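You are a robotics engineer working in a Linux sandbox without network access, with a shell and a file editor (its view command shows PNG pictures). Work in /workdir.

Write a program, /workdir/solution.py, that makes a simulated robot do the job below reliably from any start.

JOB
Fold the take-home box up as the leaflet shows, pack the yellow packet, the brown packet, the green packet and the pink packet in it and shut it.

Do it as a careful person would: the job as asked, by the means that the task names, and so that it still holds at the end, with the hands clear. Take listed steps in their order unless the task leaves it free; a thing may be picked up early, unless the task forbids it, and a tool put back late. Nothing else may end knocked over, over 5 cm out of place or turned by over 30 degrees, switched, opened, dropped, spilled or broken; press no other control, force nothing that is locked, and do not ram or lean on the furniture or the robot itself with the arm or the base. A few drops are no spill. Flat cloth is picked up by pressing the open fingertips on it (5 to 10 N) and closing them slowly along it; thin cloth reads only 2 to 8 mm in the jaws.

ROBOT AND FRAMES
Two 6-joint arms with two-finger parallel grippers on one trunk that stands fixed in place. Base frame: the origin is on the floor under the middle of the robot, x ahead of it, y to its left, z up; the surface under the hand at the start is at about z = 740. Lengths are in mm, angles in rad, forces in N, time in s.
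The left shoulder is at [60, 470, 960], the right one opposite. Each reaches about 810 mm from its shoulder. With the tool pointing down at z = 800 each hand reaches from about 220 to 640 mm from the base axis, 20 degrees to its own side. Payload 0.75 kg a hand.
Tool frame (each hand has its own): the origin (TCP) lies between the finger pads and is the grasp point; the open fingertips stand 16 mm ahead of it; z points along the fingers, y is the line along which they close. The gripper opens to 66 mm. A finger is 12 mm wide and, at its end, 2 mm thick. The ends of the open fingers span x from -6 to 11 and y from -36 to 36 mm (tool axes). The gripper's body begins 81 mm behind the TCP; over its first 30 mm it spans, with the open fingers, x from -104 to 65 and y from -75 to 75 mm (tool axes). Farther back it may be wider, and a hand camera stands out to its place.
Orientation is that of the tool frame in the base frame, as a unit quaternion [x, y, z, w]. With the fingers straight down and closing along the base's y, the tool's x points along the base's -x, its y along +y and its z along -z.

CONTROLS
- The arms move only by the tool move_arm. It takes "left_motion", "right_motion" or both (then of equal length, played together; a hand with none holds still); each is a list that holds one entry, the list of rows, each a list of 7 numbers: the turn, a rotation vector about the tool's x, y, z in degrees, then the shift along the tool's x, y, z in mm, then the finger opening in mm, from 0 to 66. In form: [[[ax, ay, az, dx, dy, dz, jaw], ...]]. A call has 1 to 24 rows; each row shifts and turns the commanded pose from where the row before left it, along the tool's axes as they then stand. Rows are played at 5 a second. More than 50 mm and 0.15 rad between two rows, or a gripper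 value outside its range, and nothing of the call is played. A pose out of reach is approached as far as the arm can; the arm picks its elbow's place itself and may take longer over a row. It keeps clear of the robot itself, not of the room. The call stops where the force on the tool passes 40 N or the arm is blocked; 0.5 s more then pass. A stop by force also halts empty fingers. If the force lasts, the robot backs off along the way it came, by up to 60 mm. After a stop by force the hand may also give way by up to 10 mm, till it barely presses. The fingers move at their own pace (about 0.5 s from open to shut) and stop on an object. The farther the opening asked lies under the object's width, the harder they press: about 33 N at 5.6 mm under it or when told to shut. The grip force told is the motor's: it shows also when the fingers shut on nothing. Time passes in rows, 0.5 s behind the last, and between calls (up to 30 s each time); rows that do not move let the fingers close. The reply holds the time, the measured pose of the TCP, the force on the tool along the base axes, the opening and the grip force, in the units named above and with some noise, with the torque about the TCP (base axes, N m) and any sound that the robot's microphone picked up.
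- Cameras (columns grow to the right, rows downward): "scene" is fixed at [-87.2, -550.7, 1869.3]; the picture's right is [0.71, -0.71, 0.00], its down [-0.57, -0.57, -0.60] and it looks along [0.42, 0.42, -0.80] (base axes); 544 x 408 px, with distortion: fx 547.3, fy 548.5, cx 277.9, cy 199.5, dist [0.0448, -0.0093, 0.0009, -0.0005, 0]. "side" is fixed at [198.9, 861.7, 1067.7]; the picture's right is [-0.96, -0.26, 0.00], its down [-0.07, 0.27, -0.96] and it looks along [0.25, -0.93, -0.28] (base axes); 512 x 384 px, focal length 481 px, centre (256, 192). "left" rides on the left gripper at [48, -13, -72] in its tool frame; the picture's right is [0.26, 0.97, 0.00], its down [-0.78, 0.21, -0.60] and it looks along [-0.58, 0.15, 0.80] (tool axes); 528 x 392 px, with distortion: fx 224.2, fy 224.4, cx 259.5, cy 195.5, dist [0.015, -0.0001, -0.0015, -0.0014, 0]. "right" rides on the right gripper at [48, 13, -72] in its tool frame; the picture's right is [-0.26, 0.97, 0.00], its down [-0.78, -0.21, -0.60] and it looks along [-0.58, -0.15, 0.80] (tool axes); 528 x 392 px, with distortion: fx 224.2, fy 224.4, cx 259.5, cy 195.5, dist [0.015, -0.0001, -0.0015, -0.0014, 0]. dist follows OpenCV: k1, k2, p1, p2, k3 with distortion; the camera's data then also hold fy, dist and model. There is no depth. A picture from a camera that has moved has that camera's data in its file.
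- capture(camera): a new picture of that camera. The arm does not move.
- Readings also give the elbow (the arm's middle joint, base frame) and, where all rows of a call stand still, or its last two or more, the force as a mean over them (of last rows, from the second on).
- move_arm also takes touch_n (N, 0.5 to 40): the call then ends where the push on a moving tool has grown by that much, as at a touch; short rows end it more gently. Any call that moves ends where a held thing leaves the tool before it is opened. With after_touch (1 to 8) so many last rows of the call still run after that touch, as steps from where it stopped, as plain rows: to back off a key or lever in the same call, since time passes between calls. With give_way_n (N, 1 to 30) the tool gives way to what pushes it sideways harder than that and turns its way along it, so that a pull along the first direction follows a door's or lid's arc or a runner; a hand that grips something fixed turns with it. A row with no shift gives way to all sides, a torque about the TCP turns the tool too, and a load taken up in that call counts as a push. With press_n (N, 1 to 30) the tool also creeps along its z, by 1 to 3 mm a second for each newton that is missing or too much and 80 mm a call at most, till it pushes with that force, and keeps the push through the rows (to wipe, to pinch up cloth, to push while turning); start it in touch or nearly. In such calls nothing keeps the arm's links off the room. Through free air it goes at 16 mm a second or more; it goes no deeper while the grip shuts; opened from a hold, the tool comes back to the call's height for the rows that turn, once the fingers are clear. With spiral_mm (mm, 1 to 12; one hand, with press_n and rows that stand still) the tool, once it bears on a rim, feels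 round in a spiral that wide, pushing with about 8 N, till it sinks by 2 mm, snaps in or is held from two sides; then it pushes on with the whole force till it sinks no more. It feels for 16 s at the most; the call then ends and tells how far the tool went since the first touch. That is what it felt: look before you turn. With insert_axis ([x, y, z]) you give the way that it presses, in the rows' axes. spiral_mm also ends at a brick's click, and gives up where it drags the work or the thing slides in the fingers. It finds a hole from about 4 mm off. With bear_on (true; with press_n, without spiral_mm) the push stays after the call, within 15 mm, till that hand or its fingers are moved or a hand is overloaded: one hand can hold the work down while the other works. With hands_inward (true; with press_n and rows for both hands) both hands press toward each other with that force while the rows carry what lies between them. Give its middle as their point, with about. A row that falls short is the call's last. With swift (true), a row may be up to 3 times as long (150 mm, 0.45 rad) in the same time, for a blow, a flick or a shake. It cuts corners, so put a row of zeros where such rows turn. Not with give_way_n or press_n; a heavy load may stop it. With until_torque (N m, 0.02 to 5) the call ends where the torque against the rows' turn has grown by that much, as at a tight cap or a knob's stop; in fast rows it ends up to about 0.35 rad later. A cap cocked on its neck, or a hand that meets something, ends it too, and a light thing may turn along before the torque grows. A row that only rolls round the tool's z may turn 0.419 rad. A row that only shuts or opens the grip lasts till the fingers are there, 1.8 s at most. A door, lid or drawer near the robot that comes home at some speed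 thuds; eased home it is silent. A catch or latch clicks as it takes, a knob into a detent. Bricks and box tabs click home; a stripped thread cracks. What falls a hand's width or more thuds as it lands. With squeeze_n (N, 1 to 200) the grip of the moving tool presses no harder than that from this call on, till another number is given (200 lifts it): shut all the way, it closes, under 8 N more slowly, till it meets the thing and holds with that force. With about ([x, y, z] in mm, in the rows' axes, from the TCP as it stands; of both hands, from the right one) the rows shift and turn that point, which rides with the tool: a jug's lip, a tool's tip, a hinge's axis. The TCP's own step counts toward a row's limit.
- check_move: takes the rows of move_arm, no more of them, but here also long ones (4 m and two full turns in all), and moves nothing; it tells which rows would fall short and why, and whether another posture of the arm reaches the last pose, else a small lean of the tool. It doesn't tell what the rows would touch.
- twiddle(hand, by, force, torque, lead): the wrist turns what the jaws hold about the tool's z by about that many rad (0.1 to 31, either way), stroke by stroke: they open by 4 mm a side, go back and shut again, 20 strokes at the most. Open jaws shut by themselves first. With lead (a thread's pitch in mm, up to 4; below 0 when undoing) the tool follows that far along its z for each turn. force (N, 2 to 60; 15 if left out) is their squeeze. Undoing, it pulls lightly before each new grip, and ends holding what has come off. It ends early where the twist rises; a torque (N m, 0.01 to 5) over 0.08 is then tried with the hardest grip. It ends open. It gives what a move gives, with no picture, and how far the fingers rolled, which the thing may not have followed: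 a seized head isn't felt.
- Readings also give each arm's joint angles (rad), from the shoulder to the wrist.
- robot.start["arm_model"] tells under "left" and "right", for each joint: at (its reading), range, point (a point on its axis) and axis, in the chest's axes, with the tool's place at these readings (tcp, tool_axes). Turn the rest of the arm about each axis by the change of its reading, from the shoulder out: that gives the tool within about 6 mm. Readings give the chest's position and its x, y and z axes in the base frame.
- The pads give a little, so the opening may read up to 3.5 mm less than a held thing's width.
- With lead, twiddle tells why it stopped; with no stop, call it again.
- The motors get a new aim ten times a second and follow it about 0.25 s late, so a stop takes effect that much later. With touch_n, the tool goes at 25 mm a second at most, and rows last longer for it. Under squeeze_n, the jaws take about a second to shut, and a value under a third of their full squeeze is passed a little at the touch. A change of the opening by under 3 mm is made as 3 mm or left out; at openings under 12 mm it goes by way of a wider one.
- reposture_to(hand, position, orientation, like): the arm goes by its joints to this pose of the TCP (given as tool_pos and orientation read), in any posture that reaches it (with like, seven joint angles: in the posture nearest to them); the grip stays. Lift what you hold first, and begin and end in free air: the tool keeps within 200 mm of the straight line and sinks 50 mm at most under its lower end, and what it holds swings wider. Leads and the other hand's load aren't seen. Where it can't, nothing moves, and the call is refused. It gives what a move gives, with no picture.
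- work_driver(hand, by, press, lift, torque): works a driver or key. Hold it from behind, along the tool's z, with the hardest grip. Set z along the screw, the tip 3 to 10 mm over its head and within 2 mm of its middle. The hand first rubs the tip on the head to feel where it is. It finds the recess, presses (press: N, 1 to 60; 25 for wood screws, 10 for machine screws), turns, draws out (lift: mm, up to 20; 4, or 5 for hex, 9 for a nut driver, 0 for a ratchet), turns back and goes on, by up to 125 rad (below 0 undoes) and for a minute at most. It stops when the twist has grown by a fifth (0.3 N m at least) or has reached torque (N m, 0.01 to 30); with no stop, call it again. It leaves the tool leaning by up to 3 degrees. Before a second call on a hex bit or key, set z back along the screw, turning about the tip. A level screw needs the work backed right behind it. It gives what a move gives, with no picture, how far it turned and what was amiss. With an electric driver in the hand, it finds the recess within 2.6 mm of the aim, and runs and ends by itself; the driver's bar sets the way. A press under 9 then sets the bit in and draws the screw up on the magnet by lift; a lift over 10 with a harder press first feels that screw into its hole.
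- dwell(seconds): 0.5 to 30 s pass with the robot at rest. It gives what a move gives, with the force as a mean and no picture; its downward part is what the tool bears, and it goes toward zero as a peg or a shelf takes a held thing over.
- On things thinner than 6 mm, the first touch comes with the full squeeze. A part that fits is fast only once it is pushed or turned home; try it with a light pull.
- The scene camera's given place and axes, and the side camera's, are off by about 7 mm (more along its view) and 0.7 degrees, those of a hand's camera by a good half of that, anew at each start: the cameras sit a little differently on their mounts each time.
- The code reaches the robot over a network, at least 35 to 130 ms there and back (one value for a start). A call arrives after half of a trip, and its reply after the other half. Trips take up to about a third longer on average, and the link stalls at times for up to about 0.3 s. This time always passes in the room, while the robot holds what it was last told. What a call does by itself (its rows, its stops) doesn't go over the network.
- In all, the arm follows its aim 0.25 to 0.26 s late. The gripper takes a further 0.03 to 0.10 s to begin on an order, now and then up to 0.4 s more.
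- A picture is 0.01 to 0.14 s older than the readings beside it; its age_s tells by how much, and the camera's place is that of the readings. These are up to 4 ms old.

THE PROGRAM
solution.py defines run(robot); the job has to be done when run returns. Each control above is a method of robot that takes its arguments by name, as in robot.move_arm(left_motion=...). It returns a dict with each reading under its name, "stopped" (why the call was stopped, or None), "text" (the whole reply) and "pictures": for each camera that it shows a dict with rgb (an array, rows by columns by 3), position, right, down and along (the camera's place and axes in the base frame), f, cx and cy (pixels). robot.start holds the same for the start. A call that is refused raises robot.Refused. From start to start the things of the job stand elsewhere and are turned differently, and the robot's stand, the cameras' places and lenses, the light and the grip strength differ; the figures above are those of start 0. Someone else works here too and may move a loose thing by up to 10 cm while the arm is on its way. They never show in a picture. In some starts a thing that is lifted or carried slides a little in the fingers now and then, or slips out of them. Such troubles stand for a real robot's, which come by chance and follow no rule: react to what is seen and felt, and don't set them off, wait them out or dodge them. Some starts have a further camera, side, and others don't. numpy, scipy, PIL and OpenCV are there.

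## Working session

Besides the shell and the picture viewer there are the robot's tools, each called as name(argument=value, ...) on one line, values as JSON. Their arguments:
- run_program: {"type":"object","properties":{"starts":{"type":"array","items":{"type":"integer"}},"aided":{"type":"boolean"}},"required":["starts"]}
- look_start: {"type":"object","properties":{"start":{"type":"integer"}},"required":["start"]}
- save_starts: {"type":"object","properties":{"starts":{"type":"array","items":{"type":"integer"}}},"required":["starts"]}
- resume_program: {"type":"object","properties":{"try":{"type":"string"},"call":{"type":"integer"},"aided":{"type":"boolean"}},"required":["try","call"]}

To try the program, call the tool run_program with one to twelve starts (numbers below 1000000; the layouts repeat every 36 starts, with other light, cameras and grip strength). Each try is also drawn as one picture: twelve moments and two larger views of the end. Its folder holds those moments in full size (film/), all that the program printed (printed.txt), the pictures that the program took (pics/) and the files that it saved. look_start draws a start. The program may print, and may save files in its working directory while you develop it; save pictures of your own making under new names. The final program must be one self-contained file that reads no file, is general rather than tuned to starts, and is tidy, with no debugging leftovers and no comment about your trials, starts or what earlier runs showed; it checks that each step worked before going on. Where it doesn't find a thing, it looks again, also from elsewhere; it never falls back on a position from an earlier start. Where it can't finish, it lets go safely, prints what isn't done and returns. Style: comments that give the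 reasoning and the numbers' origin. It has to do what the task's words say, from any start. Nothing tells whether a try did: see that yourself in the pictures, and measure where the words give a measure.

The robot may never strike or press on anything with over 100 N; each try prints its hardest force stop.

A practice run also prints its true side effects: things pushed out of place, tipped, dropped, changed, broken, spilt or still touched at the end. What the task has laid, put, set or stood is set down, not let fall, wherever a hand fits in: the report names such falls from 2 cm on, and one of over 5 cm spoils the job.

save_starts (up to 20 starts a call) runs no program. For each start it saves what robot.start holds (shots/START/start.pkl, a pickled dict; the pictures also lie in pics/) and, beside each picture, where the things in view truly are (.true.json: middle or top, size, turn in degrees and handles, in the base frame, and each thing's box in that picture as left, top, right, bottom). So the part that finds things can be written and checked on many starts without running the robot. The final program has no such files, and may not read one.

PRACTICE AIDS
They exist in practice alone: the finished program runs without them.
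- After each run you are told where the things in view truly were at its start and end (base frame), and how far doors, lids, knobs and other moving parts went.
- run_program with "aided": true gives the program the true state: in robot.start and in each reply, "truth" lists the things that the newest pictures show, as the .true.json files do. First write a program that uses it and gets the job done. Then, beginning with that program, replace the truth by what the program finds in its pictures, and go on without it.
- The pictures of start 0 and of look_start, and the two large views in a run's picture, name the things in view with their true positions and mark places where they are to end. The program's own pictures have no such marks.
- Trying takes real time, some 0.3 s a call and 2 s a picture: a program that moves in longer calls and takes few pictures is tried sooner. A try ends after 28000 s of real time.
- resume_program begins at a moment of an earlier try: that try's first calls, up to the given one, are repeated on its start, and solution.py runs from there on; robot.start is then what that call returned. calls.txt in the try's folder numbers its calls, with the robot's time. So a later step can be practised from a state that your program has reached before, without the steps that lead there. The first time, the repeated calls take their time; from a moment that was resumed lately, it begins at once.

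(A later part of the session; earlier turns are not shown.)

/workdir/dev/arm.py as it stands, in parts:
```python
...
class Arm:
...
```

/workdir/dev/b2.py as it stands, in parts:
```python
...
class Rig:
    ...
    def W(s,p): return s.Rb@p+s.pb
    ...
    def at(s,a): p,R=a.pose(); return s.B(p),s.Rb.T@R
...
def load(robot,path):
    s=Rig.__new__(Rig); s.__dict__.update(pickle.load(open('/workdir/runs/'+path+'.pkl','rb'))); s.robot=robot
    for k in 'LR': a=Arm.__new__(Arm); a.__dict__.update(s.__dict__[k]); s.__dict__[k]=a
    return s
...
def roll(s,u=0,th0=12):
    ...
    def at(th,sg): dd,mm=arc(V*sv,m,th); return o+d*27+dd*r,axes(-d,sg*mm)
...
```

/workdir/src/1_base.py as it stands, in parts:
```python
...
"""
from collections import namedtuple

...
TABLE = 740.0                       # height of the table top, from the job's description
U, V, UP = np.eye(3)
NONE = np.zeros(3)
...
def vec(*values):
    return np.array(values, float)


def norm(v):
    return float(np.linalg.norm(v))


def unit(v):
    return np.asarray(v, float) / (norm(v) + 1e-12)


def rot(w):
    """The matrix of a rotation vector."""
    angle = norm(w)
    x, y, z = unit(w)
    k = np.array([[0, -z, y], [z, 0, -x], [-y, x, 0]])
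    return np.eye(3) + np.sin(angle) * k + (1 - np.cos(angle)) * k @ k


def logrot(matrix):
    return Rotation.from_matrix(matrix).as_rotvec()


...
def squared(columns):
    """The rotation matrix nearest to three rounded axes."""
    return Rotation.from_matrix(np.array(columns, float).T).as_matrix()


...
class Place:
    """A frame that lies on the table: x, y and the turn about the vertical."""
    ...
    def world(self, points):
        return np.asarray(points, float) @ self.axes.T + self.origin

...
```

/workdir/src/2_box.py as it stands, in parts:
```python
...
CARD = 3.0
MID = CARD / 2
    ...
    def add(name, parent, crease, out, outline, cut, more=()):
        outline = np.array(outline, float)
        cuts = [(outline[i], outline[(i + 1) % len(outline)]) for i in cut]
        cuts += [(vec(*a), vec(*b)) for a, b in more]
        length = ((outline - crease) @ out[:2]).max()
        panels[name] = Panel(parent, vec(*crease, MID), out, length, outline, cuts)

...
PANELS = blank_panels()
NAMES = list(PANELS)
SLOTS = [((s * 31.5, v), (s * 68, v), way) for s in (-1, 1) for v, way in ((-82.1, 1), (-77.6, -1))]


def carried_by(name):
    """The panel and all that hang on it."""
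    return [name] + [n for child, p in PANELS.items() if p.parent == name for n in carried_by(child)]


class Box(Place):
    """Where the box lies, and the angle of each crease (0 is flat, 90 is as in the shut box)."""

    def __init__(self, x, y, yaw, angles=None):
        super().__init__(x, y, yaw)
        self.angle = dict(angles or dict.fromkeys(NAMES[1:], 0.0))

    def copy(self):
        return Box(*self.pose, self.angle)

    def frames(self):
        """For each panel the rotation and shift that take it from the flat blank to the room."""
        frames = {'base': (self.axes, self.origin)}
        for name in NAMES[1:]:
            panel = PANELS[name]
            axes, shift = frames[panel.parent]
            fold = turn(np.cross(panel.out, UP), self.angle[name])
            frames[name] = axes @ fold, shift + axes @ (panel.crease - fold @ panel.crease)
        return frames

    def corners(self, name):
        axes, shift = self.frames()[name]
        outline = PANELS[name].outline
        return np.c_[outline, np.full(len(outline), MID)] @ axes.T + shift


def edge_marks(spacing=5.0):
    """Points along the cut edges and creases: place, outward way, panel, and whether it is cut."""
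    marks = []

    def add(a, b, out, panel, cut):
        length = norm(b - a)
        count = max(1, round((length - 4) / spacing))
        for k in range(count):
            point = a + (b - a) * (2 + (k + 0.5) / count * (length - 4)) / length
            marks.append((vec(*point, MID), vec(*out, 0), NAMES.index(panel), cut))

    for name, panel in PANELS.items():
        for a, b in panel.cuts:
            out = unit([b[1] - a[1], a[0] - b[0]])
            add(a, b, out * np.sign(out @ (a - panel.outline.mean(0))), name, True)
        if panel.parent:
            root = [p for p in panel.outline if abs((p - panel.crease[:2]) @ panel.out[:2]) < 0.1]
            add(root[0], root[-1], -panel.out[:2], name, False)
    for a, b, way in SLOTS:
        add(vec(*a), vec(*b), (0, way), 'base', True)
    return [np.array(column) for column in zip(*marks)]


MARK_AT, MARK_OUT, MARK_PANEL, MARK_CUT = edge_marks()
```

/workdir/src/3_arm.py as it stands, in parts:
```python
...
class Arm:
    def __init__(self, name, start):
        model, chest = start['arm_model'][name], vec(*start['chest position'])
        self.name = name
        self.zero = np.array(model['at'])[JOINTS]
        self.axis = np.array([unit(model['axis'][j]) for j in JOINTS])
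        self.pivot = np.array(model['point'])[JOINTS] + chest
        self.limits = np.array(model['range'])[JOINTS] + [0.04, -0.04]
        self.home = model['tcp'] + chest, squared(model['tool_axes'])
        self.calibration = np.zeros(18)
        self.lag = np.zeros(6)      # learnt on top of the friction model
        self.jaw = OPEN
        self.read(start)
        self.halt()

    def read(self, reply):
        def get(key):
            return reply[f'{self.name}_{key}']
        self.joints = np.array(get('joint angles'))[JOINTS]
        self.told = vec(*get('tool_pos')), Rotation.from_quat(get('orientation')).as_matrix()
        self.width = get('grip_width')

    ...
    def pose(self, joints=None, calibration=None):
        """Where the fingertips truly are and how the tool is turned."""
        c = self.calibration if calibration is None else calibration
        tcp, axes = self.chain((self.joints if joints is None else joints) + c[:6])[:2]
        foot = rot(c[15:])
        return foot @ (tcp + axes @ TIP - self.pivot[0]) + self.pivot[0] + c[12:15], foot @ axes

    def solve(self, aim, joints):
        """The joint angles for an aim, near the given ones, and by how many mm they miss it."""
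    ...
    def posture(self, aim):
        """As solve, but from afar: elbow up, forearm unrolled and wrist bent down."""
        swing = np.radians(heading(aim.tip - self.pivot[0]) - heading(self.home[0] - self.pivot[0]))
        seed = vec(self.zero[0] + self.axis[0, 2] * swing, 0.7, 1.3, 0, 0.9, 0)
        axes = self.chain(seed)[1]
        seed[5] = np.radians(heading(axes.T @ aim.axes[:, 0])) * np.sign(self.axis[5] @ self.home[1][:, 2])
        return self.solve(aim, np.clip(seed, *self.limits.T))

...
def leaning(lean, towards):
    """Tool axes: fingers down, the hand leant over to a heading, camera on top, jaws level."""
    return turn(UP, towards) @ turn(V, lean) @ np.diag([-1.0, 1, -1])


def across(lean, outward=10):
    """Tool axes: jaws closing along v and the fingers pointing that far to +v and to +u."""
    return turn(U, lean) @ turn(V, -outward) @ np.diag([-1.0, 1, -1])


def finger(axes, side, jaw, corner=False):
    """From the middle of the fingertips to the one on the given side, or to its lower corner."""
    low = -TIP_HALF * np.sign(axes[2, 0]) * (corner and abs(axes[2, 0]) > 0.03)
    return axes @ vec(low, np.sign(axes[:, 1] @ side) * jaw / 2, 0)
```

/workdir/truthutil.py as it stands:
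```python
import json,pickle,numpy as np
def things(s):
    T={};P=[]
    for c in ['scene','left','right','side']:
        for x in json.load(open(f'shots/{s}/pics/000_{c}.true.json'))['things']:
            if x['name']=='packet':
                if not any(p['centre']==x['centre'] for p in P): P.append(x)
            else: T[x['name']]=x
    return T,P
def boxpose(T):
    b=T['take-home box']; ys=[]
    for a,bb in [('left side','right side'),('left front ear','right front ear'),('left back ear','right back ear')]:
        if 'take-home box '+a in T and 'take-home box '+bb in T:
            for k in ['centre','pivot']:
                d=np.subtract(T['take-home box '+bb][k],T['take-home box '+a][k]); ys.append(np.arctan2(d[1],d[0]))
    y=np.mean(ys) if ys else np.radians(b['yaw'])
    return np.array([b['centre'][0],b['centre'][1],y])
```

View /workdir/v/m.png

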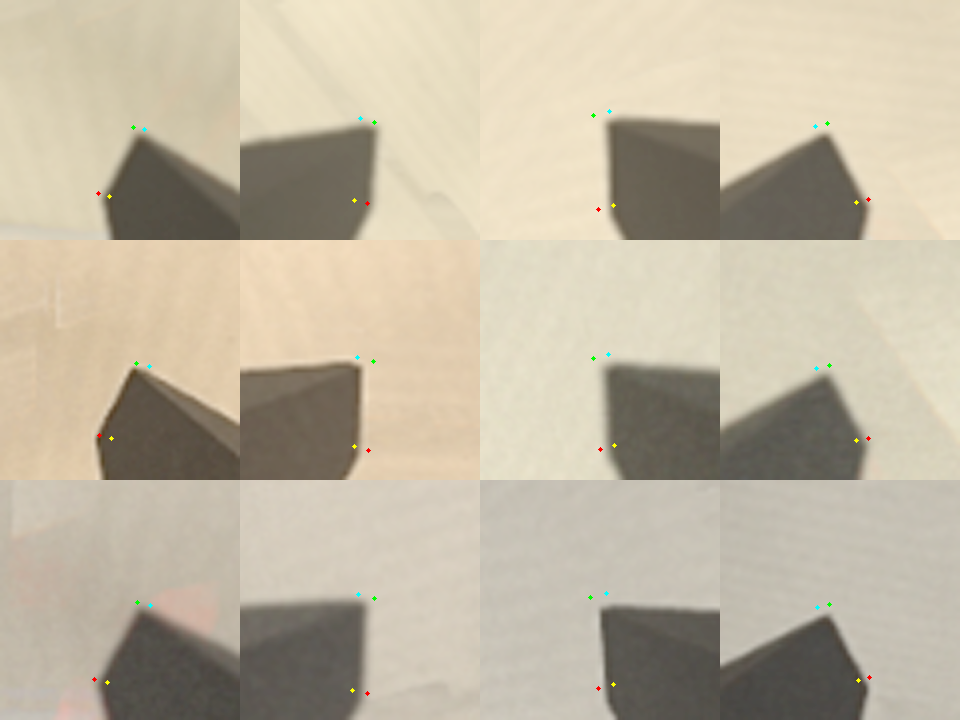

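```bash
cd /workdir; cat > src/4_see.py <<'E'


# ------------------------------------------------------------------------------ seeing the box
# Colours are compared as logarithms, so that a camera's cast and gain become a mere offset:
# warm (red over blue), green (green over the other two) and light.

WARM, GREEN, LIGHT = range(3)


class View:
    """A picture without its lens distortion, and the place that it was taken from."""

    def __init__(self, camera, picture):
        self.camera = camera
        self.focal = vec(picture['f'], picture.get('fy', picture['f']))
        self.centre = vec(picture['cx'], picture['cy'])
        self.position = vec(*picture['position'])
        self.axes = squared([picture['right'], picture['down'], picture['along']])
        lens = np.eye(3)
        lens[:2] = np.c_[np.diag(self.focal), self.centre]
        rgb = cv2.undistort(np.ascontiguousarray(picture['rgb'], np.uint8), lens,
                            vec(*picture.get('dist', [0] * 5)))
        logs = np.log(cv2.GaussianBlur(rgb.astype(np.float32), (0, 0), 0.6) + 6)
        self.tone = logs @ np.float32([[1, -0.5, 1 / 3], [0, 1, 1 / 3], [-1, -0.5, 1 / 3]])
        self.clear = None
        # Until the card's own tone is known, that of the brighter part of the picture stands in.
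        self.balance(np.float32([0.25, 0, np.percentile(self.tone[..., LIGHT], 92)]))

    def balance(self, white):
        """Take tones relative to `white`, and mark the robot: it is dark and has no colour."""
        self.white = white + getattr(self, 'white', 0)
        self.tone = self.tone - np.float32(white)
        warm, green, light = self.tone.transpose(2, 0, 1)
        robot = (light < -0.7) & (abs(green) < 0.15) & (warm < np.where(light < -1.3, 0.2, -0.03))
        robot = cv2.morphologyEx(robot.astype(np.uint8), cv2.MORPH_OPEN, np.ones((4, 4)))
        self.clear = 1 - cv2.dilate(robot, np.ones((5, 5))).astype(np.float32)
        self.clear[:3] = self.clear[-3:] = self.clear[:, :3] = self.clear[:, -3:] = 0

    def pixels(self, points):
        rays = (points - self.position) @ self.axes
        return rays[..., :2] / np.maximum(rays[..., 2:], 1e-3) * self.focal + self.centre

    def move(self, shift, spin):
        self.position, self.axes = self.position + shift, rot(spin) @ self.axes


def sample(image, pixels):
    """The image's values at an array of pixels; zero outside it."""
    flat = np.clip(pixels, -9, 9999).reshape(-1, 2).astype(np.float32)
    padded = np.resize(flat, (len(flat) // 512 + 1, 512, 2))            # remap wants a picture
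    values = cv2.remap(image, padded, None, cv2.INTER_LINEAR).reshape(-1, *image.shape[2:])
    return values[:len(flat)].reshape(pixels.shape[:-1] + image.shape[2:])


def dots(a, b):
    return (a * b).sum(-1)


def units(rows):
    return rows / (np.linalg.norm(rows, axis=-1, keepdims=True) + 1e-9)


def hidden(points, eye, turns, shifts):
    """Which points have one of the box's panels between them and the eye."""
    eyes = np.einsum('pji,pj->pi', turns, eye - shifts)[:, None]
    local = (points - shifts[:, None]) @ turns
    above, eye_above = local[..., 2] - MID, eyes[..., 2] - MID
    share = above / np.where(above == eye_above, 1, above - eye_above)
    hit = (local + (eyes - local) * share[..., None])[..., :2]
    within = (hit @ FENCE_OUT < FENCE_AT + 0.5).all(-1)
    return (within & (above * eye_above < 0) & (abs(above) > CARD - 0.4)).any(0)


Edges = namedtuple('Edges', 'points panel pixels normal slope scale cut')


def visible_edges(box, view, chosen=None):
    """The box's edge marks that the view should show, each on the rim of the face that it sees.
    With each go the outward normal in the picture and the pixels that it moves per mm."""
    turns, shifts = box.frames()
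    index = np.arange(len(MARK_AT)) if chosen is None else np.flatnonzero(chosen[MARK_PANEL])
    panel, cut = MARK_PANEL[index], MARK_CUT[index]
    points = np.einsum('mij,mj->mi', turns[panel], MARK_AT[index]) + shifts[panel]
    out, inner = np.einsum('mij,mj->mi', turns[panel], MARK_OUT[index]), turns[panel, :, 2]
    along, sight = np.cross(inner, out), units(view.position - points)
    facing = dots(inner, sight)
    # A folded crease shows only where it is the box's outline: one of its panels turns its
    # outside to the camera and the other doesn't.
    parent = turns[PARENT[panel], :, 2]
    keep = cut | ((facing * dots(parent, sight) < 0) & (dots(inner, parent) < 0.85))
    round_side = units(np.cross(along, sight))
    round_side *= -np.sign(dots(round_side, inner + parent))[:, None]
    side = np.where(cut[:, None], inner * np.sign(facing)[:, None], round_side)
    points = points + MID * side
    out = np.where(cut[:, None], out, round_side)
    pixels = view.pixels(points)
    keep &= sample(view.clear, pixels) > 0.99
    keep[keep] = ~hidden(points[keep], view.position, turns, shifts)
    points, pixels = points[keep], pixels[keep]
    steps = view.pixels(points[:, None] + np.eye(3) * 0.1) - pixels[:, None]
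    tangent = np.einsum('mik,mi->mk', steps, along[keep]) * 10
    normal = units(tangent[:, ::-1] * [1, -1])
    slope = np.einsum('mik,mk->mi', steps, normal) * 10
    flip = np.where(dots(slope, out[keep]) < 0, -1, 1)[:, None]
    return Edges(points, panel[keep], pixels, normal * flip, slope * flip,
                 np.linalg.norm(tangent, axis=1), cut[keep])


def edge_profiles(view, edges, reach):
    """Offsets along each mark's normal, and at each the strength of a step off the card and how
    far that is to be believed (0 to 1)."""
    offsets = np.arange(-reach - 2.5, reach + 2.6, 0.5)
    line = edges.pixels[:, None] + offsets[:, None] * edges.normal[:, None]
    tangent = edges.normal[:, None, ::-1] * [1, -1] * np.clip(2 * edges.scale, 1, 4)[:, None, None]
    tone = sum(sample(view.tone, line + k * tangent) for k in (-1, 0, 1)) / 3
    inside, step = tone[:, :-10], tone[:, 3:-7] - tone[:, 7:-3]
    # What lies beyond the card is nearly always warmer (wood) or darker (the cut, a shadow).
    weight = np.where(step * [-1, 1, 1] > 0, np.float32([1.5, 1.5, 1]), np.float32([0.5, 1.5, 0.35]))
    strength = np.linalg.norm(step * weight, axis=-1)
    # Card in shadow is lit by the table, and so is warmer.
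    tint = np.maximum(inside[..., WARM] + 0.35 * np.minimum(inside[..., LIGHT], 0), 0)
    card = 1 / (1 + (tint / 0.22) ** 4 + (inside[..., GREEN] / 0.15) ** 4)
    clear = sample(view.clear, line)
    belief = strength ** 2 / (strength ** 2 + 0.13 ** 2) * (0.2 + 0.8 * card) * clear[:, 5:-5]
    return offsets[5:-5], strength, belief


def edge_offsets(view, edges, reach):
    """For each mark the offset in pixels to the likeliest edge, and the belief in it."""
    offsets, strength, belief = edge_profiles(view, edges, reach + 0.5)
    left, middle, right = strength[:, :-2], strength[:, 1:-1], strength[:, 2:]
    peaks = np.where((middle >= left) & (middle > right), belief[:, 1:-1], 0)
    best = np.arange(len(peaks)), (peaks * np.exp(-0.5 * (offsets[1:-1] / reach) ** 2)).argmax(1)
    bend = np.minimum(left[best] - 2 * middle[best] + right[best], -1e-6)
    return offsets[1:-1][best[1]] + np.clip(0.25 * (left[best] - right[best]) / bend, -0.3, 0.3), peaks[best]


def edge_worth(edges):
    """Marks that crowd within a few pixels of each other count as one."""
    return np.clip(edges.scale * MARK_SPACING / 4, 0, 1)


def support(box, views, chosen=None):
    """How much of the expected edges the views do show, and how much they should."""
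    found = expected = 0.0
    for view in views:
        edges = visible_edges(box, view, chosen)
        worth = edge_worth(edges)
        found += worth @ edge_offsets(view, edges, 1.0)[1] if len(worth) else 0
        expected += worth.sum()
    return found, expected


def align(box, views, spread, view_spread, reaches):
    """Move the box, its creases and the views until the edges fit (damped Gauss-Newton, with the
    search along the normals repeated over shrinking reaches). The spreads say how far each may
    be off. Returns the information matrix of the pictures alone."""
    spread = np.r_[spread, np.tile(np.repeat(view_spread, 3), len(views))]
    prior, moved = np.diag(1 / spread ** 2), np.zeros(len(spread))
    for reach in reaches:
        turns, shifts = box.frames()
        hinges = np.einsum('pij,pj->pi', turns, HINGE)[1:]
        pivots = (np.einsum('pij,pj->pi', turns, CREASE) + shifts)[1:]
        slopes, offsets, weights = [], [], []
        for k, view in enumerate(views):
            edges = visible_edges(box, view)
            offset, belief = edge_offsets(view, edges, reach)
            slope, g = np.zeros((len(offset), len(spread))), edges.slope
            slope[:, :2] = g[:, :2]
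            slope[:, 2] = np.radians(np.cross(edges.points - box.origin, g)[:, 2])
            lever = np.cross(edges.points[:, None] - pivots, g[:, None])
            slope[:, 3:STATE] = np.radians(dots(lever, hinges)) * CARRIES[1:, edges.panel].T
            slope[:, STATE + 6 * k:][:, :6] = -np.c_[g, np.cross(edges.points - view.position, g)]
            slopes.append(slope)
            offsets.append(offset)
            weights.append(belief ** 2 * edge_worth(edges))
        slope, offset, weight = map(np.concatenate, (slopes, offsets, weights))
        step = np.zeros(len(spread))
        for noise in np.maximum(reach * vec(0.6, 0.4, 0.3, 0.25), 0.7):
            # Neighbouring marks share their errors, so that about four count as one.
            trust = 0.25 * weight / noise ** 2 / (1 + ((offset - slope @ step) / noise) ** 2) ** 2
            information = slope.T @ (trust[:, None] * slope)
            step = np.linalg.solve(information + prior, slope.T @ (trust * offset) - prior @ moved)
        moved += step
        box.pose += step[:3]
        box.angles[1:] += step[3:STATE]
        for view, change in zip(views, step[STATE:].reshape(-1, 6)):
            view.move(change[:3], change[3:])
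    return information


def outline_contrast(view, inner, outer):
    """A coarse measure of fit: the table beside the card is warmer than it, by about 0.37."""
    a, b = view.pixels(inner), view.pixels(outer)
    warm = cv2.GaussianBlur(view.tone[..., WARM], (0, 0), 1.0)
    step = np.clip(sample(warm, b) - sample(warm, a), -0.2, 0.33) - 0.08
    return (step * sample(view.clear, a) * sample(view.clear, b)).sum(-1)


def outline_pairs(box, view, gap):
    """Points that far inside and outside the edges that the view would show against the table."""
    everything = copy.copy(view)
    everything.clear = np.ones_like(view.clear)
    edges = visible_edges(box, everything)
    sight = units(edges.points - view.position)
    outward = units(edges.slope - sight * dots(edges.slope, sight)[:, None]) * gap
    beyond = edges.points + outward
    beyond = view.position + (beyond - view.position) * ((TABLE - 9 - view.position[2]) / (beyond - view.position)[:, 2:])
    free = ~hidden(beyond, view.position, *box.frames())
    return (edges.points - outward)[free][::3], (edges.points + outward)[free][::3]


def search_place(box, view, reach, yaw_reach):
    """Try the box all over a part of the table; leave it at the best place and tell the score."""
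    inner, outer = (box.local(points) for points in outline_pairs(box, view, 8.0))
    grid = np.array([(x, y, 0) for x in np.arange(-reach, reach + 1, 9.0)
                     for y in np.arange(-reach, reach + 1, 9.0)])[:, None]
    best = -np.inf, box.pose
    for yaw in box.pose[2] + np.arange(-yaw_reach, yaw_reach + 1, 3.0):
        place = Place(*box.pose[:2], yaw)
        scores = outline_contrast(view, place.world(inner) + grid, place.world(outer) + grid)
        if scores.max() > best[0]:
            best = scores.max(), place.pose + grid[scores.argmax(), 0]
    box.pose = best[1]
    return best[0]


def search_turn(box, view, reach):
    """Turn a view whose bearing is up to `reach` degrees off, till it sees the box in its place."""
    inner, outer = (points - view.position for points in outline_pairs(box, view, 6.0))
    steps = np.arange(-reach, reach + 0.1, 1.0)
    spins = np.radians([(a, b, c) for a in steps for b in steps for c in steps[::3]]) @ view.axes.T
    turns = Rotation.from_rotvec(spins).as_matrix()
    scores = outline_contrast(view, inner @ turns + view.position, outer @ turns + view.position)
    view.move(NONE, spins[scores.argmax()])


def card_tone(box, view):
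    """The tone of the flat blank where it is well lit, or None if too little of it shows."""
    pixels = view.pixels(box.world([(u, v, CARD) for u in range(-75, 76, 15) for v in range(-160, 290, 15)]))
    tones = sample(view.tone, pixels)[sample(view.clear, pixels) > 0.99]
    if len(tones) < 30:
        return None
    return np.median(tones[tones[:, LIGHT] >= np.median(tones[:, LIGHT])], axis=0)
E
python3 - <<'E'
import re
p='/workdir/src/2_box.py'; s=open(p).read()
a=s.index("NAMES = list(PANELS)"); b=s.index("def edge_marks")
s=s[:a]+'''NAMES = list(PANELS)
STATE = 3 + len(NAMES) - 1          # unknowns: the place, and an angle for all but the base
PARENT = np.array([NAMES.index(panel.parent or 'base') for panel in PANELS.values()])
CREASE = np.array([panel.crease for panel in PANELS.values()])
HINGE = np.array([np.cross(panel.out, UP) for panel in PANELS.values()])
# CARRIES[a, b]: panel b turns with the crease of panel a. No chain is longer than three creases.
CARRIES = np.array([[a in (b, PARENT[b], PARENT[PARENT[b]], 0) for b in range(len(NAMES))]
                    for a in range(len(NAMES))])
SLOTS = [((s * 31.5, v), (s * 68, v), way) for s in (-1, 1) for v, way in ((-82.1, 1), (-77.6, -1))]
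MARK_SPACING = 5.0


class Box(Place):
    """Where the box lies, and the angle of each crease (0 is flat, 90 is as in the shut box)."""

    def __init__(self, x, y, yaw):
        super().__init__(x, y, yaw)
        self.angles = np.zeros(len(NAMES))

    def __getitem__(self, name):
        return self.angles[NAMES.index(name)]

    def __setitem__(self, name, angle):
        self.angles[NAMES.index(name)] = angle

    def frames(self):
        """For each panel the rotation and shift that take it from the flat blank to the room."""
        turns = Rotation.from_rotvec(HINGE * np.radians(self.angles)[:, None]).as_matrix()
        shifts = CREASE - np.einsum('pij,pj->pi', turns, CREASE)
        turns[0], shifts[0] = self.axes, self.origin
        for k, parent in list(enumerate(PARENT))[1:]:
            turns[k], shifts[k] = turns[parent] @ turns[k], turns[parent] @ shifts[k] + shifts[parent]
        return turns, shifts

    def corners(self):
        return np.vstack([np.c_[panel.outline, np.full(len(panel.outline), MID)] @ axes.T + shift
                          for panel, axes, shift in zip(PANELS.values(), *self.frames())])


def fences():
    """Each panel's outline as eight half planes: a point is within if point @ out < at."""
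    outs, ats = np.zeros((len(NAMES), 2, 8)), np.ones((len(NAMES), 1, 8))
    for k, panel in enumerate(PANELS.values()):
        for i, (a, b) in enumerate(zip(panel.outline, np.roll(panel.outline, -1, axis=0))):
            outs[k, :, i] = outward(a, b, panel)
            ats[k, 0, i] = a @ outs[k, :, i]
    return outs, ats


def outward(a, b, panel):
    out = unit([b[1] - a[1], a[0] - b[0]])
    return out * np.sign(out @ (a - panel.outline.mean(0)))


'''+s[b:]
s=s.replace("def edge_marks(spacing=5.0):","def edge_marks():").replace("/ spacing))","/ MARK_SPACING))")
s=s.replace('''            out = unit([b[1] - a[1], a[0] - b[0]])
            add(a, b, out * np.sign(out @ (a - panel.outline.mean(0))), name, True)''','''            add(a, b, outward(a, b, panel), name, True)''')
s=s.replace("MARK_AT, MARK_OUT, MARK_PANEL, MARK_CUT = edge_marks()","MARK_AT, MARK_OUT, MARK_PANEL, MARK_CUT = edge_marks()\nFENCE_OUT, FENCE_AT = fences()")
open(p,'w').write(s.rstrip()+'\n')
p='/workdir/src/1_base.py'; s=open(p).read()
s=s.replace("from collections import namedtuple","import copy\nfrom collections import namedtuple")
open(p,'w').write(s.rstrip()+'\n')
E
cat > lib.py <<'E'
import glob,pickle,json,time,sys,os
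os.environ['OPENBLAS_NUM_THREADS']='1'
for _f in sorted(glob.glob('/workdir/src/*.py')): exec(compile(open(_f).read(),_f,'exec'))
from truthutil import things,boxpose
np.set_printoptions(suppress=True,precision=2,linewidth=200)
def shot(s): return pickle.load(open(f'/workdir/shots/{s}/start.pkl','rb'))
def rgbof(view):
    L=(view.tone+view.white)@np.linalg.inv(np.float32([[1,-0.5,1/3],[0,1,1/3],[-1,-0.5,1/3]]))
    return np.clip(np.exp(L)-6,0,255).astype(np.uint8)
def draw(box,view,z=2,crop=None,label=''):
    im=rgbof(view); im[...,2]=np.where(view.clear<.5,np.maximum(im[...,2],110),im[...,2]); im=cv2.resize(im,None,fx=z,fy=z,interpolation=cv2.INTER_CUBIC)
    if box is not None:
        e=visible_edges(box,view); o,b=edge_offsets(view,e,1.0)
        for p,k in zip(e.pixels,b): cv2.circle(im,tuple(((p+.5)*z).round().astype(int).tolist()),1,(0,255,0) if k>.5 else (255,255,0) if k>.2 else (255,0,0),-1)
    if crop:
        c=np.clip(((view.pixels(box.world(vec(0,60,0))))*z).astype(int)-np.array(crop)//2,0,np.array(im.shape[1::-1])-crop); im=im[c[1]:c[1]+crop[1],c[0]:c[0]+crop[0]]
    im=np.ascontiguousarray(im if view.camera=='scene' else im[::-1,::-1]); cv2.putText(im,label,(3,14),0,.5,(255,0,0),2); return im
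def show(ims,cols,f='/workdir/v/m.png'):
    h=max(i.shape[0] for i in ims); w=max(i.shape[1] for i in ims); W=np.zeros((h*((len(ims)+cols-1)//cols),w*cols,3),np.uint8)
    for k,i in enumerate(ims): W[h*(k//cols):][:i.shape[0],w*(k%cols):][:,:i.shape[1]]=i
    cv2.imwrite(f,W[...,::-1])
E
cat > t12.py <<'E'
from lib import *
ims=[]
for s in range(36):
    st=shot(s); tb=boxpose(things(s)[0]); tb[2]=np.degrees(tb[2]); t=time.time()
    v=View('scene',st['pictures']['scene']); b=Box(430,110,0); sc=search_place(b,v,180,42); c=b.pose-tb; t1=time.time()-t
    w=card_tone(b,v); v.balance(w)
    align(b,[v],np.r_[20,20,5,[1e-3]*14],(1e-3,1e-6),(6,4,2.5,1.5)); f,e=support(b,[v]); out=f'{s} {sc:.1f} {c} {b.pose-tb} {f/e:.2f}/{e:.0f} {t1:.1f}s'
    if s%6==0: ims.append(draw(b,v,2,(528,392),str(s)))
    for h in('left','right'):
        v=View(h,st['pictures'][h]); t=time.time(); search_turn(b,v,9); w=card_tone(b,v)
        if w is None: out+=' none'; continue
        v.balance(w); align(b,[v],np.full(17,1e-3),(12,.06),(16,12,8,5,3,2,2)); f,e=support(b,[v]); out+=f' {h[0]} {f/e:.2f}/{e:.0f} {time.time()-t:.1f}s'
        if s%6==0 and h=='left': ims.append(draw(b,v,1,None,str(s)))
    print(out)
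show(ims,3)
E
python3 t12.py
```

```text
0 16.2 [14.   -6.   -0.35] [13.69 -2.81 -0.3 ] 0.87/110 1.4s l 0.79/220 0.1s r 0.93/35 0.0s
1 17.1 [ 6.   -1.   -0.68] [10.71 -2.22  0.16] 0.77/137 1.0s l 0.76/237 0.1s r 0.85/78 0.0s
2 17.6 [10.    8.   -2.53] [13.39  5.79 -0.66] 0.56/171 1.1s l 0.78/222 0.1s r 0.90/57 0.0s
3 19.2 [11.    7.   -0.75] [14.57  5.42 -0.03] 0.86/148 1.2s l 0.88/181 0.1s none
4 15.9 [-16.   -16.     0.73] [-13.78 -14.26   0.19] 0.86/86 1.1s l 0.88/184 0.1s r 0.66/62 0.0s
5 20.0 [10.    0.    1.02] [4.63 2.35 0.58] 0.79/170 1.3s l 0.88/182 0.1s none
6 20.3 [  2. -11.   0.] [  5.39 -10.86  -0.65] 0.87/139 1.2s l 0.81/157 0.1s none
7 21.6 [13.   -3.   -0.01] [14.54 -3.18  0.48] 0.80/148 1.3s l 0.87/176 0.1s r 0.85/52 0.0s
8 20.3 [-6.   -4.   -0.24] [-1.5  -1.6  -0.32] 0.86/158 1.1s l 0.84/232 0.1s none
9 17.4 [11.   -8.   -0.41] [13.09 -7.22  0.11] 0.82/139 1.3s l 0.78/220 0.1s r 0.85/89 0.1s
10 20.2 [  8.   -13.     0.68] [ 3.81 -8.22 -0.  ] 0.68/146 1.0s l 0.84/209 0.1s r 0.79/51 0.1s
11 16.3 [ 3.   14.   -0.86] [ 6.14 10.37 -0.41] 0.69/149 1.1s l 0.82/200 0.1s r 0.91/74 0.0s
12 19.1 [7.   9.   0.51] [ 5.64  7.63 -0.39] 0.88/125 1.1s l 0.86/185 0.1s r 0.87/66 0.0s
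13 18.4 [ 11.   -10.     1.21] [ 6.94 -7.15  0.73] 0.84/151 1.2s l 0.81/176 0.1s r 0.78/64 0.0s
14 18.9 [ 3.   15.    1.52] [-0.8  18.41  0.33] 0.78/152 1.1s l 0.87/161 0.1s none
15 15.2 [ 0.   -2.   -0.87] [2.35 0.39 0.06] 0.86/143 1.0s l 0.76/221 0.1s r 0.88/51 0.0s
16 19.2 [-6.   -6.   -0.47] [-4.8  -4.05 -0.47] 0.84/150 1.1s l 0.75/200 0.1s r 0.64/68 0.0s
17 10.9 [-18.  -41.    0.4] [-16.75 -39.58   0.02] 0.44/81 0.9s l 0.60/186 0.1s none
18 18.2 [-8.   -3.   -1.55] [-7.5   0.21 -0.39] 0.84/149 1.0s l 0.70/182 0.1s r 0.79/93 0.1s
19 11.2 [  7.   -14.    -0.53] [  7.38 -13.57   0.21] 0.70/64 1.3s l 0.88/219 0.1s none
20 18.9 [11.    3.   -0.91] [ 9.95 -0.09 -0.1 ] 0.92/191 1.0s l 0.80/200 0.1s r 0.37/39 0.0s
21 20.0 [ 23.   -15.     0.61] [ 19.59 -16.16   0.73] 0.74/154 1.0s l 0.83/209 0.1s r 0.88/88 0.0s
22 19.8 [12.   -3.    0.54] [ 7.39 -1.72  0.38] 0.74/171 1.2s l 0.80/178 0.1s r 0.84/79 0.0s
23 19.6 [ 9.    0.   -1.35] [7.4  0.   0.33] 0.60/169 1.1s l 0.84/205 0.1s r 0.89/62 0.1s
24 15.1 [-2.   -8.   -0.81] [-0.6  -5.11 -0.3 ] 0.85/141 1.1s l 0.82/163 0.1s r 0.89/58 0.1s
25 20.4 [ -4.  -11.    0.4] [-0.75 -8.72  0.79] 0.62/147 1.3s l 0.87/216 0.1s r 0.89/84 0.1s
26 10.9 [  4.   -19.     0.82] [  3.01 -11.82   0.2 ] 0.74/133 1.3s l 0.90/154 0.1s r 0.82/75 0.1s
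27 21.3 [ 4. 12.  1.] [4.35 9.97 0.42] 0.82/143 1.0s l 0.86/164 0.1s r 0.80/52 0.0s
28 13.2 [-1.    1.   -0.87] [ 0.59 -4.12 -0.47] 0.48/139 0.8s l 0.82/235 0.1s r 0.84/71 0.0s
29 19.9 [13.    7.   -0.86] [16.95  5.09  0.32] 0.90/155 1.0s l 0.81/188 0.1s r 0.87/61 0.0s
30 12.6 [17.   -2.   -0.81] [17.72  1.58 -0.54] 0.81/150 0.9s l 0.79/167 0.1s r 0.83/98 0.1s
31 18.0 [ 10.   -10.    -0.31] [ 7.   -8.96 -0.32] 0.87/89 1.2s l 0.82/179 0.1s none
32 13.6 [ 9.    3.   -0.72] [7.33 6.21 0.17] 0.88/149 1.3s l 0.79/160 0.1s r 0.84/85 0.1s
33 20.1 [ -1.   -12.    -0.63] [ -0.32 -14.12   0.59] 0.85/157 1.2s l 0.79/205 0.1s r 0.90/97 0.1s
34 18.0 [  1.   -10.     1.39] [-5.03 -9.62  0.55] 0.64/156 1.2s l 0.84/205 0.1s r 0.90/69 0.0s
35 15.4 [-23.   -16.    -0.16] [-23.72  -9.46   0.98] 0.82/124 1.2s l 0.84/157 0.1s r 0.84/60 0.0s
```

View /workdir/v/m.png

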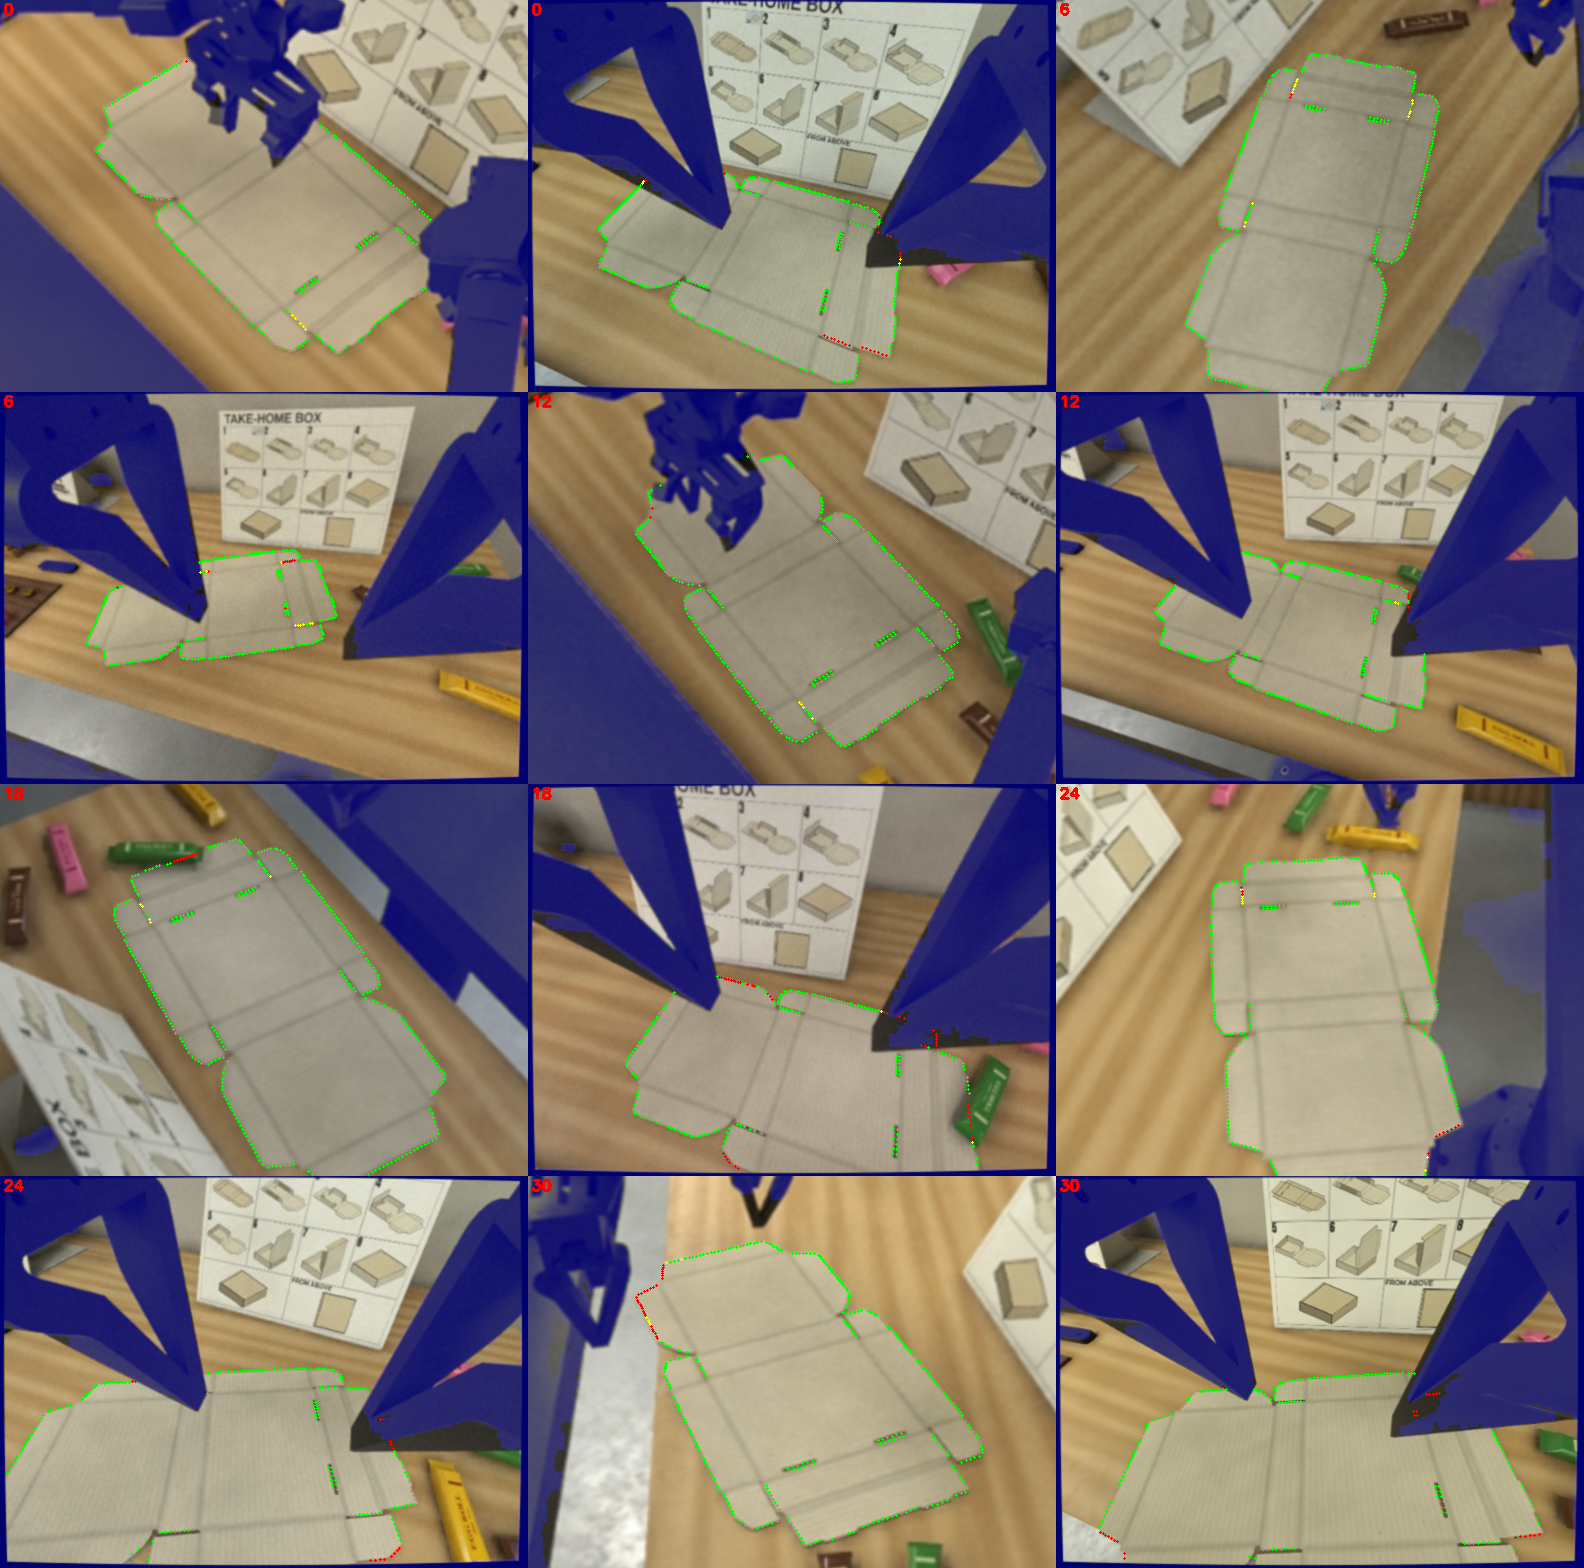

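```bash
cd /workdir; python3 - <<'E'
p='/workdir/src/4_see.py'; s=open(p).read()
s=s.replace("robot = (light < -0.7) & (abs(green) < 0.15) & (warm < np.where(light < -1.3, 0.2, -0.03))","robot = (light < -0.7 - np.clip(8 * (warm + 0.03), 0, 0.4 + 0.8 * abs(warm))) & (abs(green) < 0.15)")
open(p,'w').write(s)
E
cat > src/5_cal.py <<'E'


# --------------------------------------------------------------------------------- calibration
# The flat blank is the calibration target. Each picture of it says where that camera was
# relative to it; the arms' errors, the cameras' mounts and the blank's places are solved together.

SCENE_SPREAD = np.repeat([8.0, 0.012], 3)
FINGER_CORNER = vec(4.5, 33.5, 0)   # the open finger's leading corner, from the fingertips' middle
Sighting = namedtuple('Sighting', 'camera told place position axes weight')


class Cameras:
    def __init__(self, arms):
        self.arms = arms
        self.scene = np.zeros(6)
        self.white = {}
        self.sightings, self.places, self.corners = [], [], {}

    def view(self, camera, picture):
        """A view in its calibrated place. The robot must not have moved since its last reading."""
        view = View(camera, picture)
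        if camera in self.arms:
            arm = self.arms[camera]
            tip, axes = arm.pose(calibration=np.zeros(18))
            view.told = arm.joints, (view.position - tip) @ axes, axes.T @ view.axes
        else:
            view.told = None, view.position, view.axes
        if camera in self.white:
            view.balance(self.white[camera] - view.white)
        self.locate(view)
        return view

    def locate(self, view):
        view.position, view.axes = self.pose(view.camera, view.told, self.errors())

    def errors(self):
        return {'scene': self.scene, **{name: arm.calibration for name, arm in self.arms.items()}}

    def pose(self, camera, told, errors):
        (joints, position, axes), c = told, errors[camera]
        if joints is None:
            return position + c[:3], rot(c[3:]) @ axes
        tip, tool = self.arms[camera].pose(joints, c)
        return tip + tool @ (position + c[6:9]), tool @ rot(c[9:12]) @ axes

    def find_fingertips(self, views):
        """Note where one hand's open fingertips show: that ties its camera to them. In the
        lightest of several pictures they are sure to stand dark against a light ground."""
        view = copy.copy(views[0])
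        light = np.max([each.tone[..., LIGHT] for each in views], axis=0)
        rows, columns = np.nonzero(light < -0.6)
        dark = np.c_[columns, rows]
        _, view.position, view.axes = view.told
        found = []
        for side in (vec(1, 1, 1), vec(1, -1, 1)):
            corner = view.pixels(FINGER_CORNER * side)
            # The corner's two edges run back along the fingertip's end and up the finger.
            way = sum(unit(corner - view.pixels((FINGER_CORNER + edge) * side))
                      for edge in (vec(-9, 0, 0), vec(2.5, 4.2, -10)))
            near = dark[np.linalg.norm(dark - corner, axis=1) < 30]
            if len(near):
                found.append((FINGER_CORNER * side, near[(near @ way).argmax()]))
        self.corners[view.camera] = view, found

    def add(self, box, view, slack):
        """Fit a view, up to `slack` degrees off, to the flat blank and keep it if it fits."""
        if slack > 1:
            search_turn(box, view, slack)
        white = card_tone(box, view)
        if white is None:
            return False
        view.balance(white)
        information = align(copy.deepcopy(box), [view], np.full(STATE, 1e-3), (15, 0.06),
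                            (16, 12, 9, 7, 5, 4, 3, 2, 2))[STATE:, STATE:]
        found, expected = support(box, [view])
        if expected < 50 or found < 0.55 * expected:
            return False
        self.white.setdefault(view.camera, view.white)
        # The joints are read in steps of 1.5 mrad, which blurs any view by about this much.
        doubt = np.linalg.inv(information + 1e-6 * np.eye(6)) + np.diag(np.repeat([0.4, 0.001], 3) ** 2)
        self.sightings.append(Sighting(view.camera, view.told, len(self.places) - 1,
                                       box.local(view.position), box.axes.T @ view.axes,
                                       np.linalg.cholesky(np.linalg.inv(doubt)).T))
        return True

    def solve(self):
        """Set the calibration that suits all sightings best; returns the blank's latest place."""
        spread = np.r_[SCENE_SPREAD, ARM_SPREAD, ARM_SPREAD, np.ones(3 * len(self.places))]

        def split(x):
            x = x * spread
            return {'scene': x[:6], 'left': x[6:24], 'right': x[24:42]}, x[42:].reshape(-1, 3)

        def misfit(x):
            errors, places = split(x)
            misfits = [x[:42], 0.01 * (places - self.places).ravel()]
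            for s in self.sightings:
                position, axes = self.pose(s.camera, s.told, errors)
                place = Place(*places[s.place])
                misfits.append(s.weight @ np.r_[position - place.world(s.position),
                                                logrot(axes @ (place.axes @ s.axes).T)])
            for camera, (view, found) in self.corners.items():
                c = errors[camera]
                view.position, view.axes = view.told[1] + c[6:9], rot(c[9:12]) @ view.told[2]
                misfits += [view.pixels(corner) - pixel for corner, pixel in found]
            return np.concatenate(misfits)

        now = self.errors()
        x = np.r_[now['scene'], now['left'], now['right'], np.ravel(self.places)] / spread
        for loss in ('linear', 'soft_l1'):
            x = least_squares(misfit, x, loss=loss, f_scale=2, ftol=1e-3, max_nfev=12).x
        errors, places = split(x)
        self.scene, self.places = errors['scene'], list(places)
        for name, arm in self.arms.items():
            arm.calibration = errors[name]
            arm.aim = arm.aim._replace(tip=arm.pose(arm.wanted)[0], axes=arm.pose(arm.wanted)[1])
        return places[-1].copy()
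E
cat > t13.py <<'E'
from lib import *
FC=[]
for s in (20,3,18):
  D=pickle.load(open(f'runs/004_start{s}/log.pkl','rb')); tb=boxpose(things(s)[0]); tb[2]=np.degrees(tb[2]); ref=None
  for name,pick,fing in (('all',range(16),0),('all+f',range(16),1),('3+f',(0,5,10),1),('3+f',(2,7,15),1),('3',(0,5,10),0),('5+f',(1,4,7,11,14),1)):
    arms={h:Arm(h,D['start']) for h in('left','right')}; C=Cameras(arms); v=C.view('scene',D['start']['pictures']['scene']); b=Box(*tb+[8,-6,1]); C.places.append(b.pose.copy()); C.add(b,v,3); n=0
    for h,A in arms.items():
        E=[e for e in D['log'] if e['h']==h and 'pic' in e]; W=[]
        for i in pick:
            if i>=len(E): continue
            A.read(E[i]['r']); W.append(C.view(h,E[i]['pic'])); n+=C.add(b,W[-1],9)
        if fing: C.find_fingertips(W)
    t=time.time(); p=C.solve(); t=time.time()-t; P=Place(*p)
    if ref is None: ref={h:[A.posture(Aim(P.world(vec(*x)),R))[0] for x,R in[((0,0,3),leaning(33,90 if h=='left' else -90)),((-100,0,3),across(8)),((100,-60,30),across(0))]] for h,A in arms.items()}; r0={h:np.array([P.local(A.pose(q)[0]) for q in ref[h]]) for h,A in arms.items()}
    print(s,name,n,p-tb,'%.1fs'%t,*[(np.array([P.local(A.pose(q)[0]) for q in ref[h]])-r0[h]).ravel().round(1) for h,A in arms.items()])
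    if name=='all':
        for h,A in arms.items():
            E=[e for e in D['log'] if e['h']==h and 'pic' in e]; W=[]
            for e in E[:4]: A.read(e['r']); W.append(C.view(h,e['pic']))
            C.find_fingertips(W); v,f=C.corners[h]; c=A.calibration; v.position,v.axes=v.told[1]+c[6:9],rot(c[9:12])@v.told[2]; FC.append((v,f))
r=least_squares(lambda x:np.concatenate([v.pixels(x*np.sign(c+1e-9))-p for v,f in FC for c,p in f]),FINGER_CORNER); print(r.x,r.fun.round(1))
E
python3 t13.py
```

```text
Traceback (most recent call last):
  File "/workdir/t13.py", line 6, in <module>
    arms={h:Arm(h,D['start']) for h in('left','right')}; C=Cameras(arms); v=C.view('scene',D['start']['pictures']['scene']); b=Box(*tb+[8,-6,1]); C.places.append(b.pose.copy()); C.add(b,v,3); n=0
                                                                                           ~~~~~~~~~~^^^^^^^^^^^^
KeyError: 'pictures'
```

```bash
cd /workdir; sed -i "s/D\['start'\]\['pictures'\]\['scene'\]/shot(s)['pictures']['scene']/" t13.py; python3 t13.py
```

```text
20 all 32 [ 1.91 -1.21 -0.23] 4.8s [0. 0. 0. 0. 0. 0. 0. 0. 0.] [0. 0. 0. 0. 0. 0. 0. 0. 0.]
20 all+f 32 [ 1.35 -1.16 -0.19] 4.4s [ 0.4 -0.3  0.4  0.5 -0.1  0.4  0.5 -0.4  0.2] [-0.3  0.   2.  -0.4  0.   1.9 -0.1  0.9  2.1]
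20 3+f 6 [ 1.26 -0.5  -0.25] 1.0s [ 3.3  1.  -1.8  2.2 -0.2 -1.9  3.2  0.1 -2.3] [-1.8 -0.1  1.3 -2.1  0.6  2.1 -0.6  2.2  1.3]
20 3+f 6 [ 0.15 -0.51 -0.09] 0.8s [ 0.8 -0.5 -1.   1.4  0.2 -0.8  1.2 -0.9 -1.1] [ 0.4 -1.3  1.7 -0.2 -0.3  2.3  1.1  0.7  1.7]
20 3 6 [ 0.48 -2.82 -0.39] 0.8s [ 2.6  4.7 -0.4  0.9  3.1 -0.8  2.5  1.9 -0.8] [ 0.1  1.  -1.5 -0.4  1.6 -0.6  1.2  3.4 -1.7]
20 5+f 10 [ 0.91 -2.21 -0.33] 1.6s [ 0.3  0.4 -0.4  0.3 -0.5  0.1  0.8 -0.2 -0. ] [-0.8  0.6  2.1 -0.8  0.6  2.8  0.4  2.4  2. ]
3 all 32 [5.5  6.05 0.62] 4.7s [0. 0. 0. 0. 0. 0. 0. 0. 0.] [0. 0. 0. 0. 0. 0. 0. 0. 0.]
3 all+f 32 [5.5  5.77 0.6 ] 4.6s [-0.2 -0.2  0.4 -0.2 -0.1  0.4 -0.2 -0.1  0.4] [-0.2 -0.1  1.7 -0.2 -0.   1.7 -0.1  0.5  1.9]
3 3+f 6 [5.45 5.28 0.57] 0.8s [ 0.7  0.5 -1.5 -0.7 -0.1 -1.8 -0.7  0.1 -2.6] [-1.1  0.4  2.  -1.   0.5  2.2 -0.5  1.5  2.5]
3 3+f 6 [4.37 7.2  0.58] 1.0s [ 0.4 -1.2  0.3  1.2 -0.5  0.6  1.1 -0.1  0.1] [ 0.7 -0.8  2.   0.2 -0.4  2.   0.8  0.4  2.2]
3 3 6 [6.47 3.42 0.4 ] 0.6s [ 1.6  6.3 -4.6 -0.   3.8 -4.4  1.   5.3 -6.2] [-1.6  1.2  0.3 -1.5  1.3  0.6 -0.9  2.8  0.7]
3 5+f 10 [5.59 4.77 0.42] 1.5s [-0.1 -0.2  0.7 -0.2 -0.2  0.7 -0.4  1.3  0.5] [ 0.3 -0.5  1.4  0.2 -0.4  1.5  0.7  0.7  1.5]
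18 all 32 [3.8  0.06 0.36] 4.7s [0. 0. 0. 0. 0. 0. 0. 0. 0.] [0. 0. 0. 0. 0. 0. 0. 0. 0.]
18 all+f 32 [ 3.57 -0.15  0.37] 4.3s [-0.  -0.1  0.8  0.   0.   0.8  0.  -0.2  0.8] [-0.2  0.3  0.8 -0.1  0.2  0.8 -0.2  0.4  0.9]
18 3+f 6 [ 2.86 -0.31  0.21] 0.9s [ 1.   0.6 -0.4  0.7 -0.2 -0.4  1.2 -0.3 -0.7] [-0.6  1.8  0.4 -0.3  1.   0.4 -0.1  2.1  0.4]
18 3+f 6 [ 3.31 -0.68  0.08] 0.9s [ 0.7 -0.1  0.3 -0.1 -0.9  0.1  0.4 -0.  -0.2] [-0.2  1.   0.7  0.4  0.6  1.1  0.7  1.5  0.9]
18 3 6 [3.38 0.85 0.13] 1.0s [ 2.7  1.9 -4.3  2.9 -0.1 -3.7  3.8  1.  -4.7] [-0.7  0.4 -0.6 -0.8  0.  -0.3 -0.3  1.5 -0.5]
18 5+f 10 [3.29 0.15 0.46] 1.7s [ 0.8 -0.1  1.1  0.4 -0.1  1.2  0.6 -0.4  1. ] [-0.1  0.2 -0.6 -0.   0.3 -0.5 -0.1  0.1 -0.7]
[ 2.66 34.36  1.56] [-0.5  0.  -3.3  0.2 -2.6 -0.4 -0.7 -1.3  0.2  1.6  0.2  0.8 -1.3 -1.1  0.  -0.6 -1.2  0.8 -0.5  0.3  0.1 -0.6 -0.9  0.5]
```

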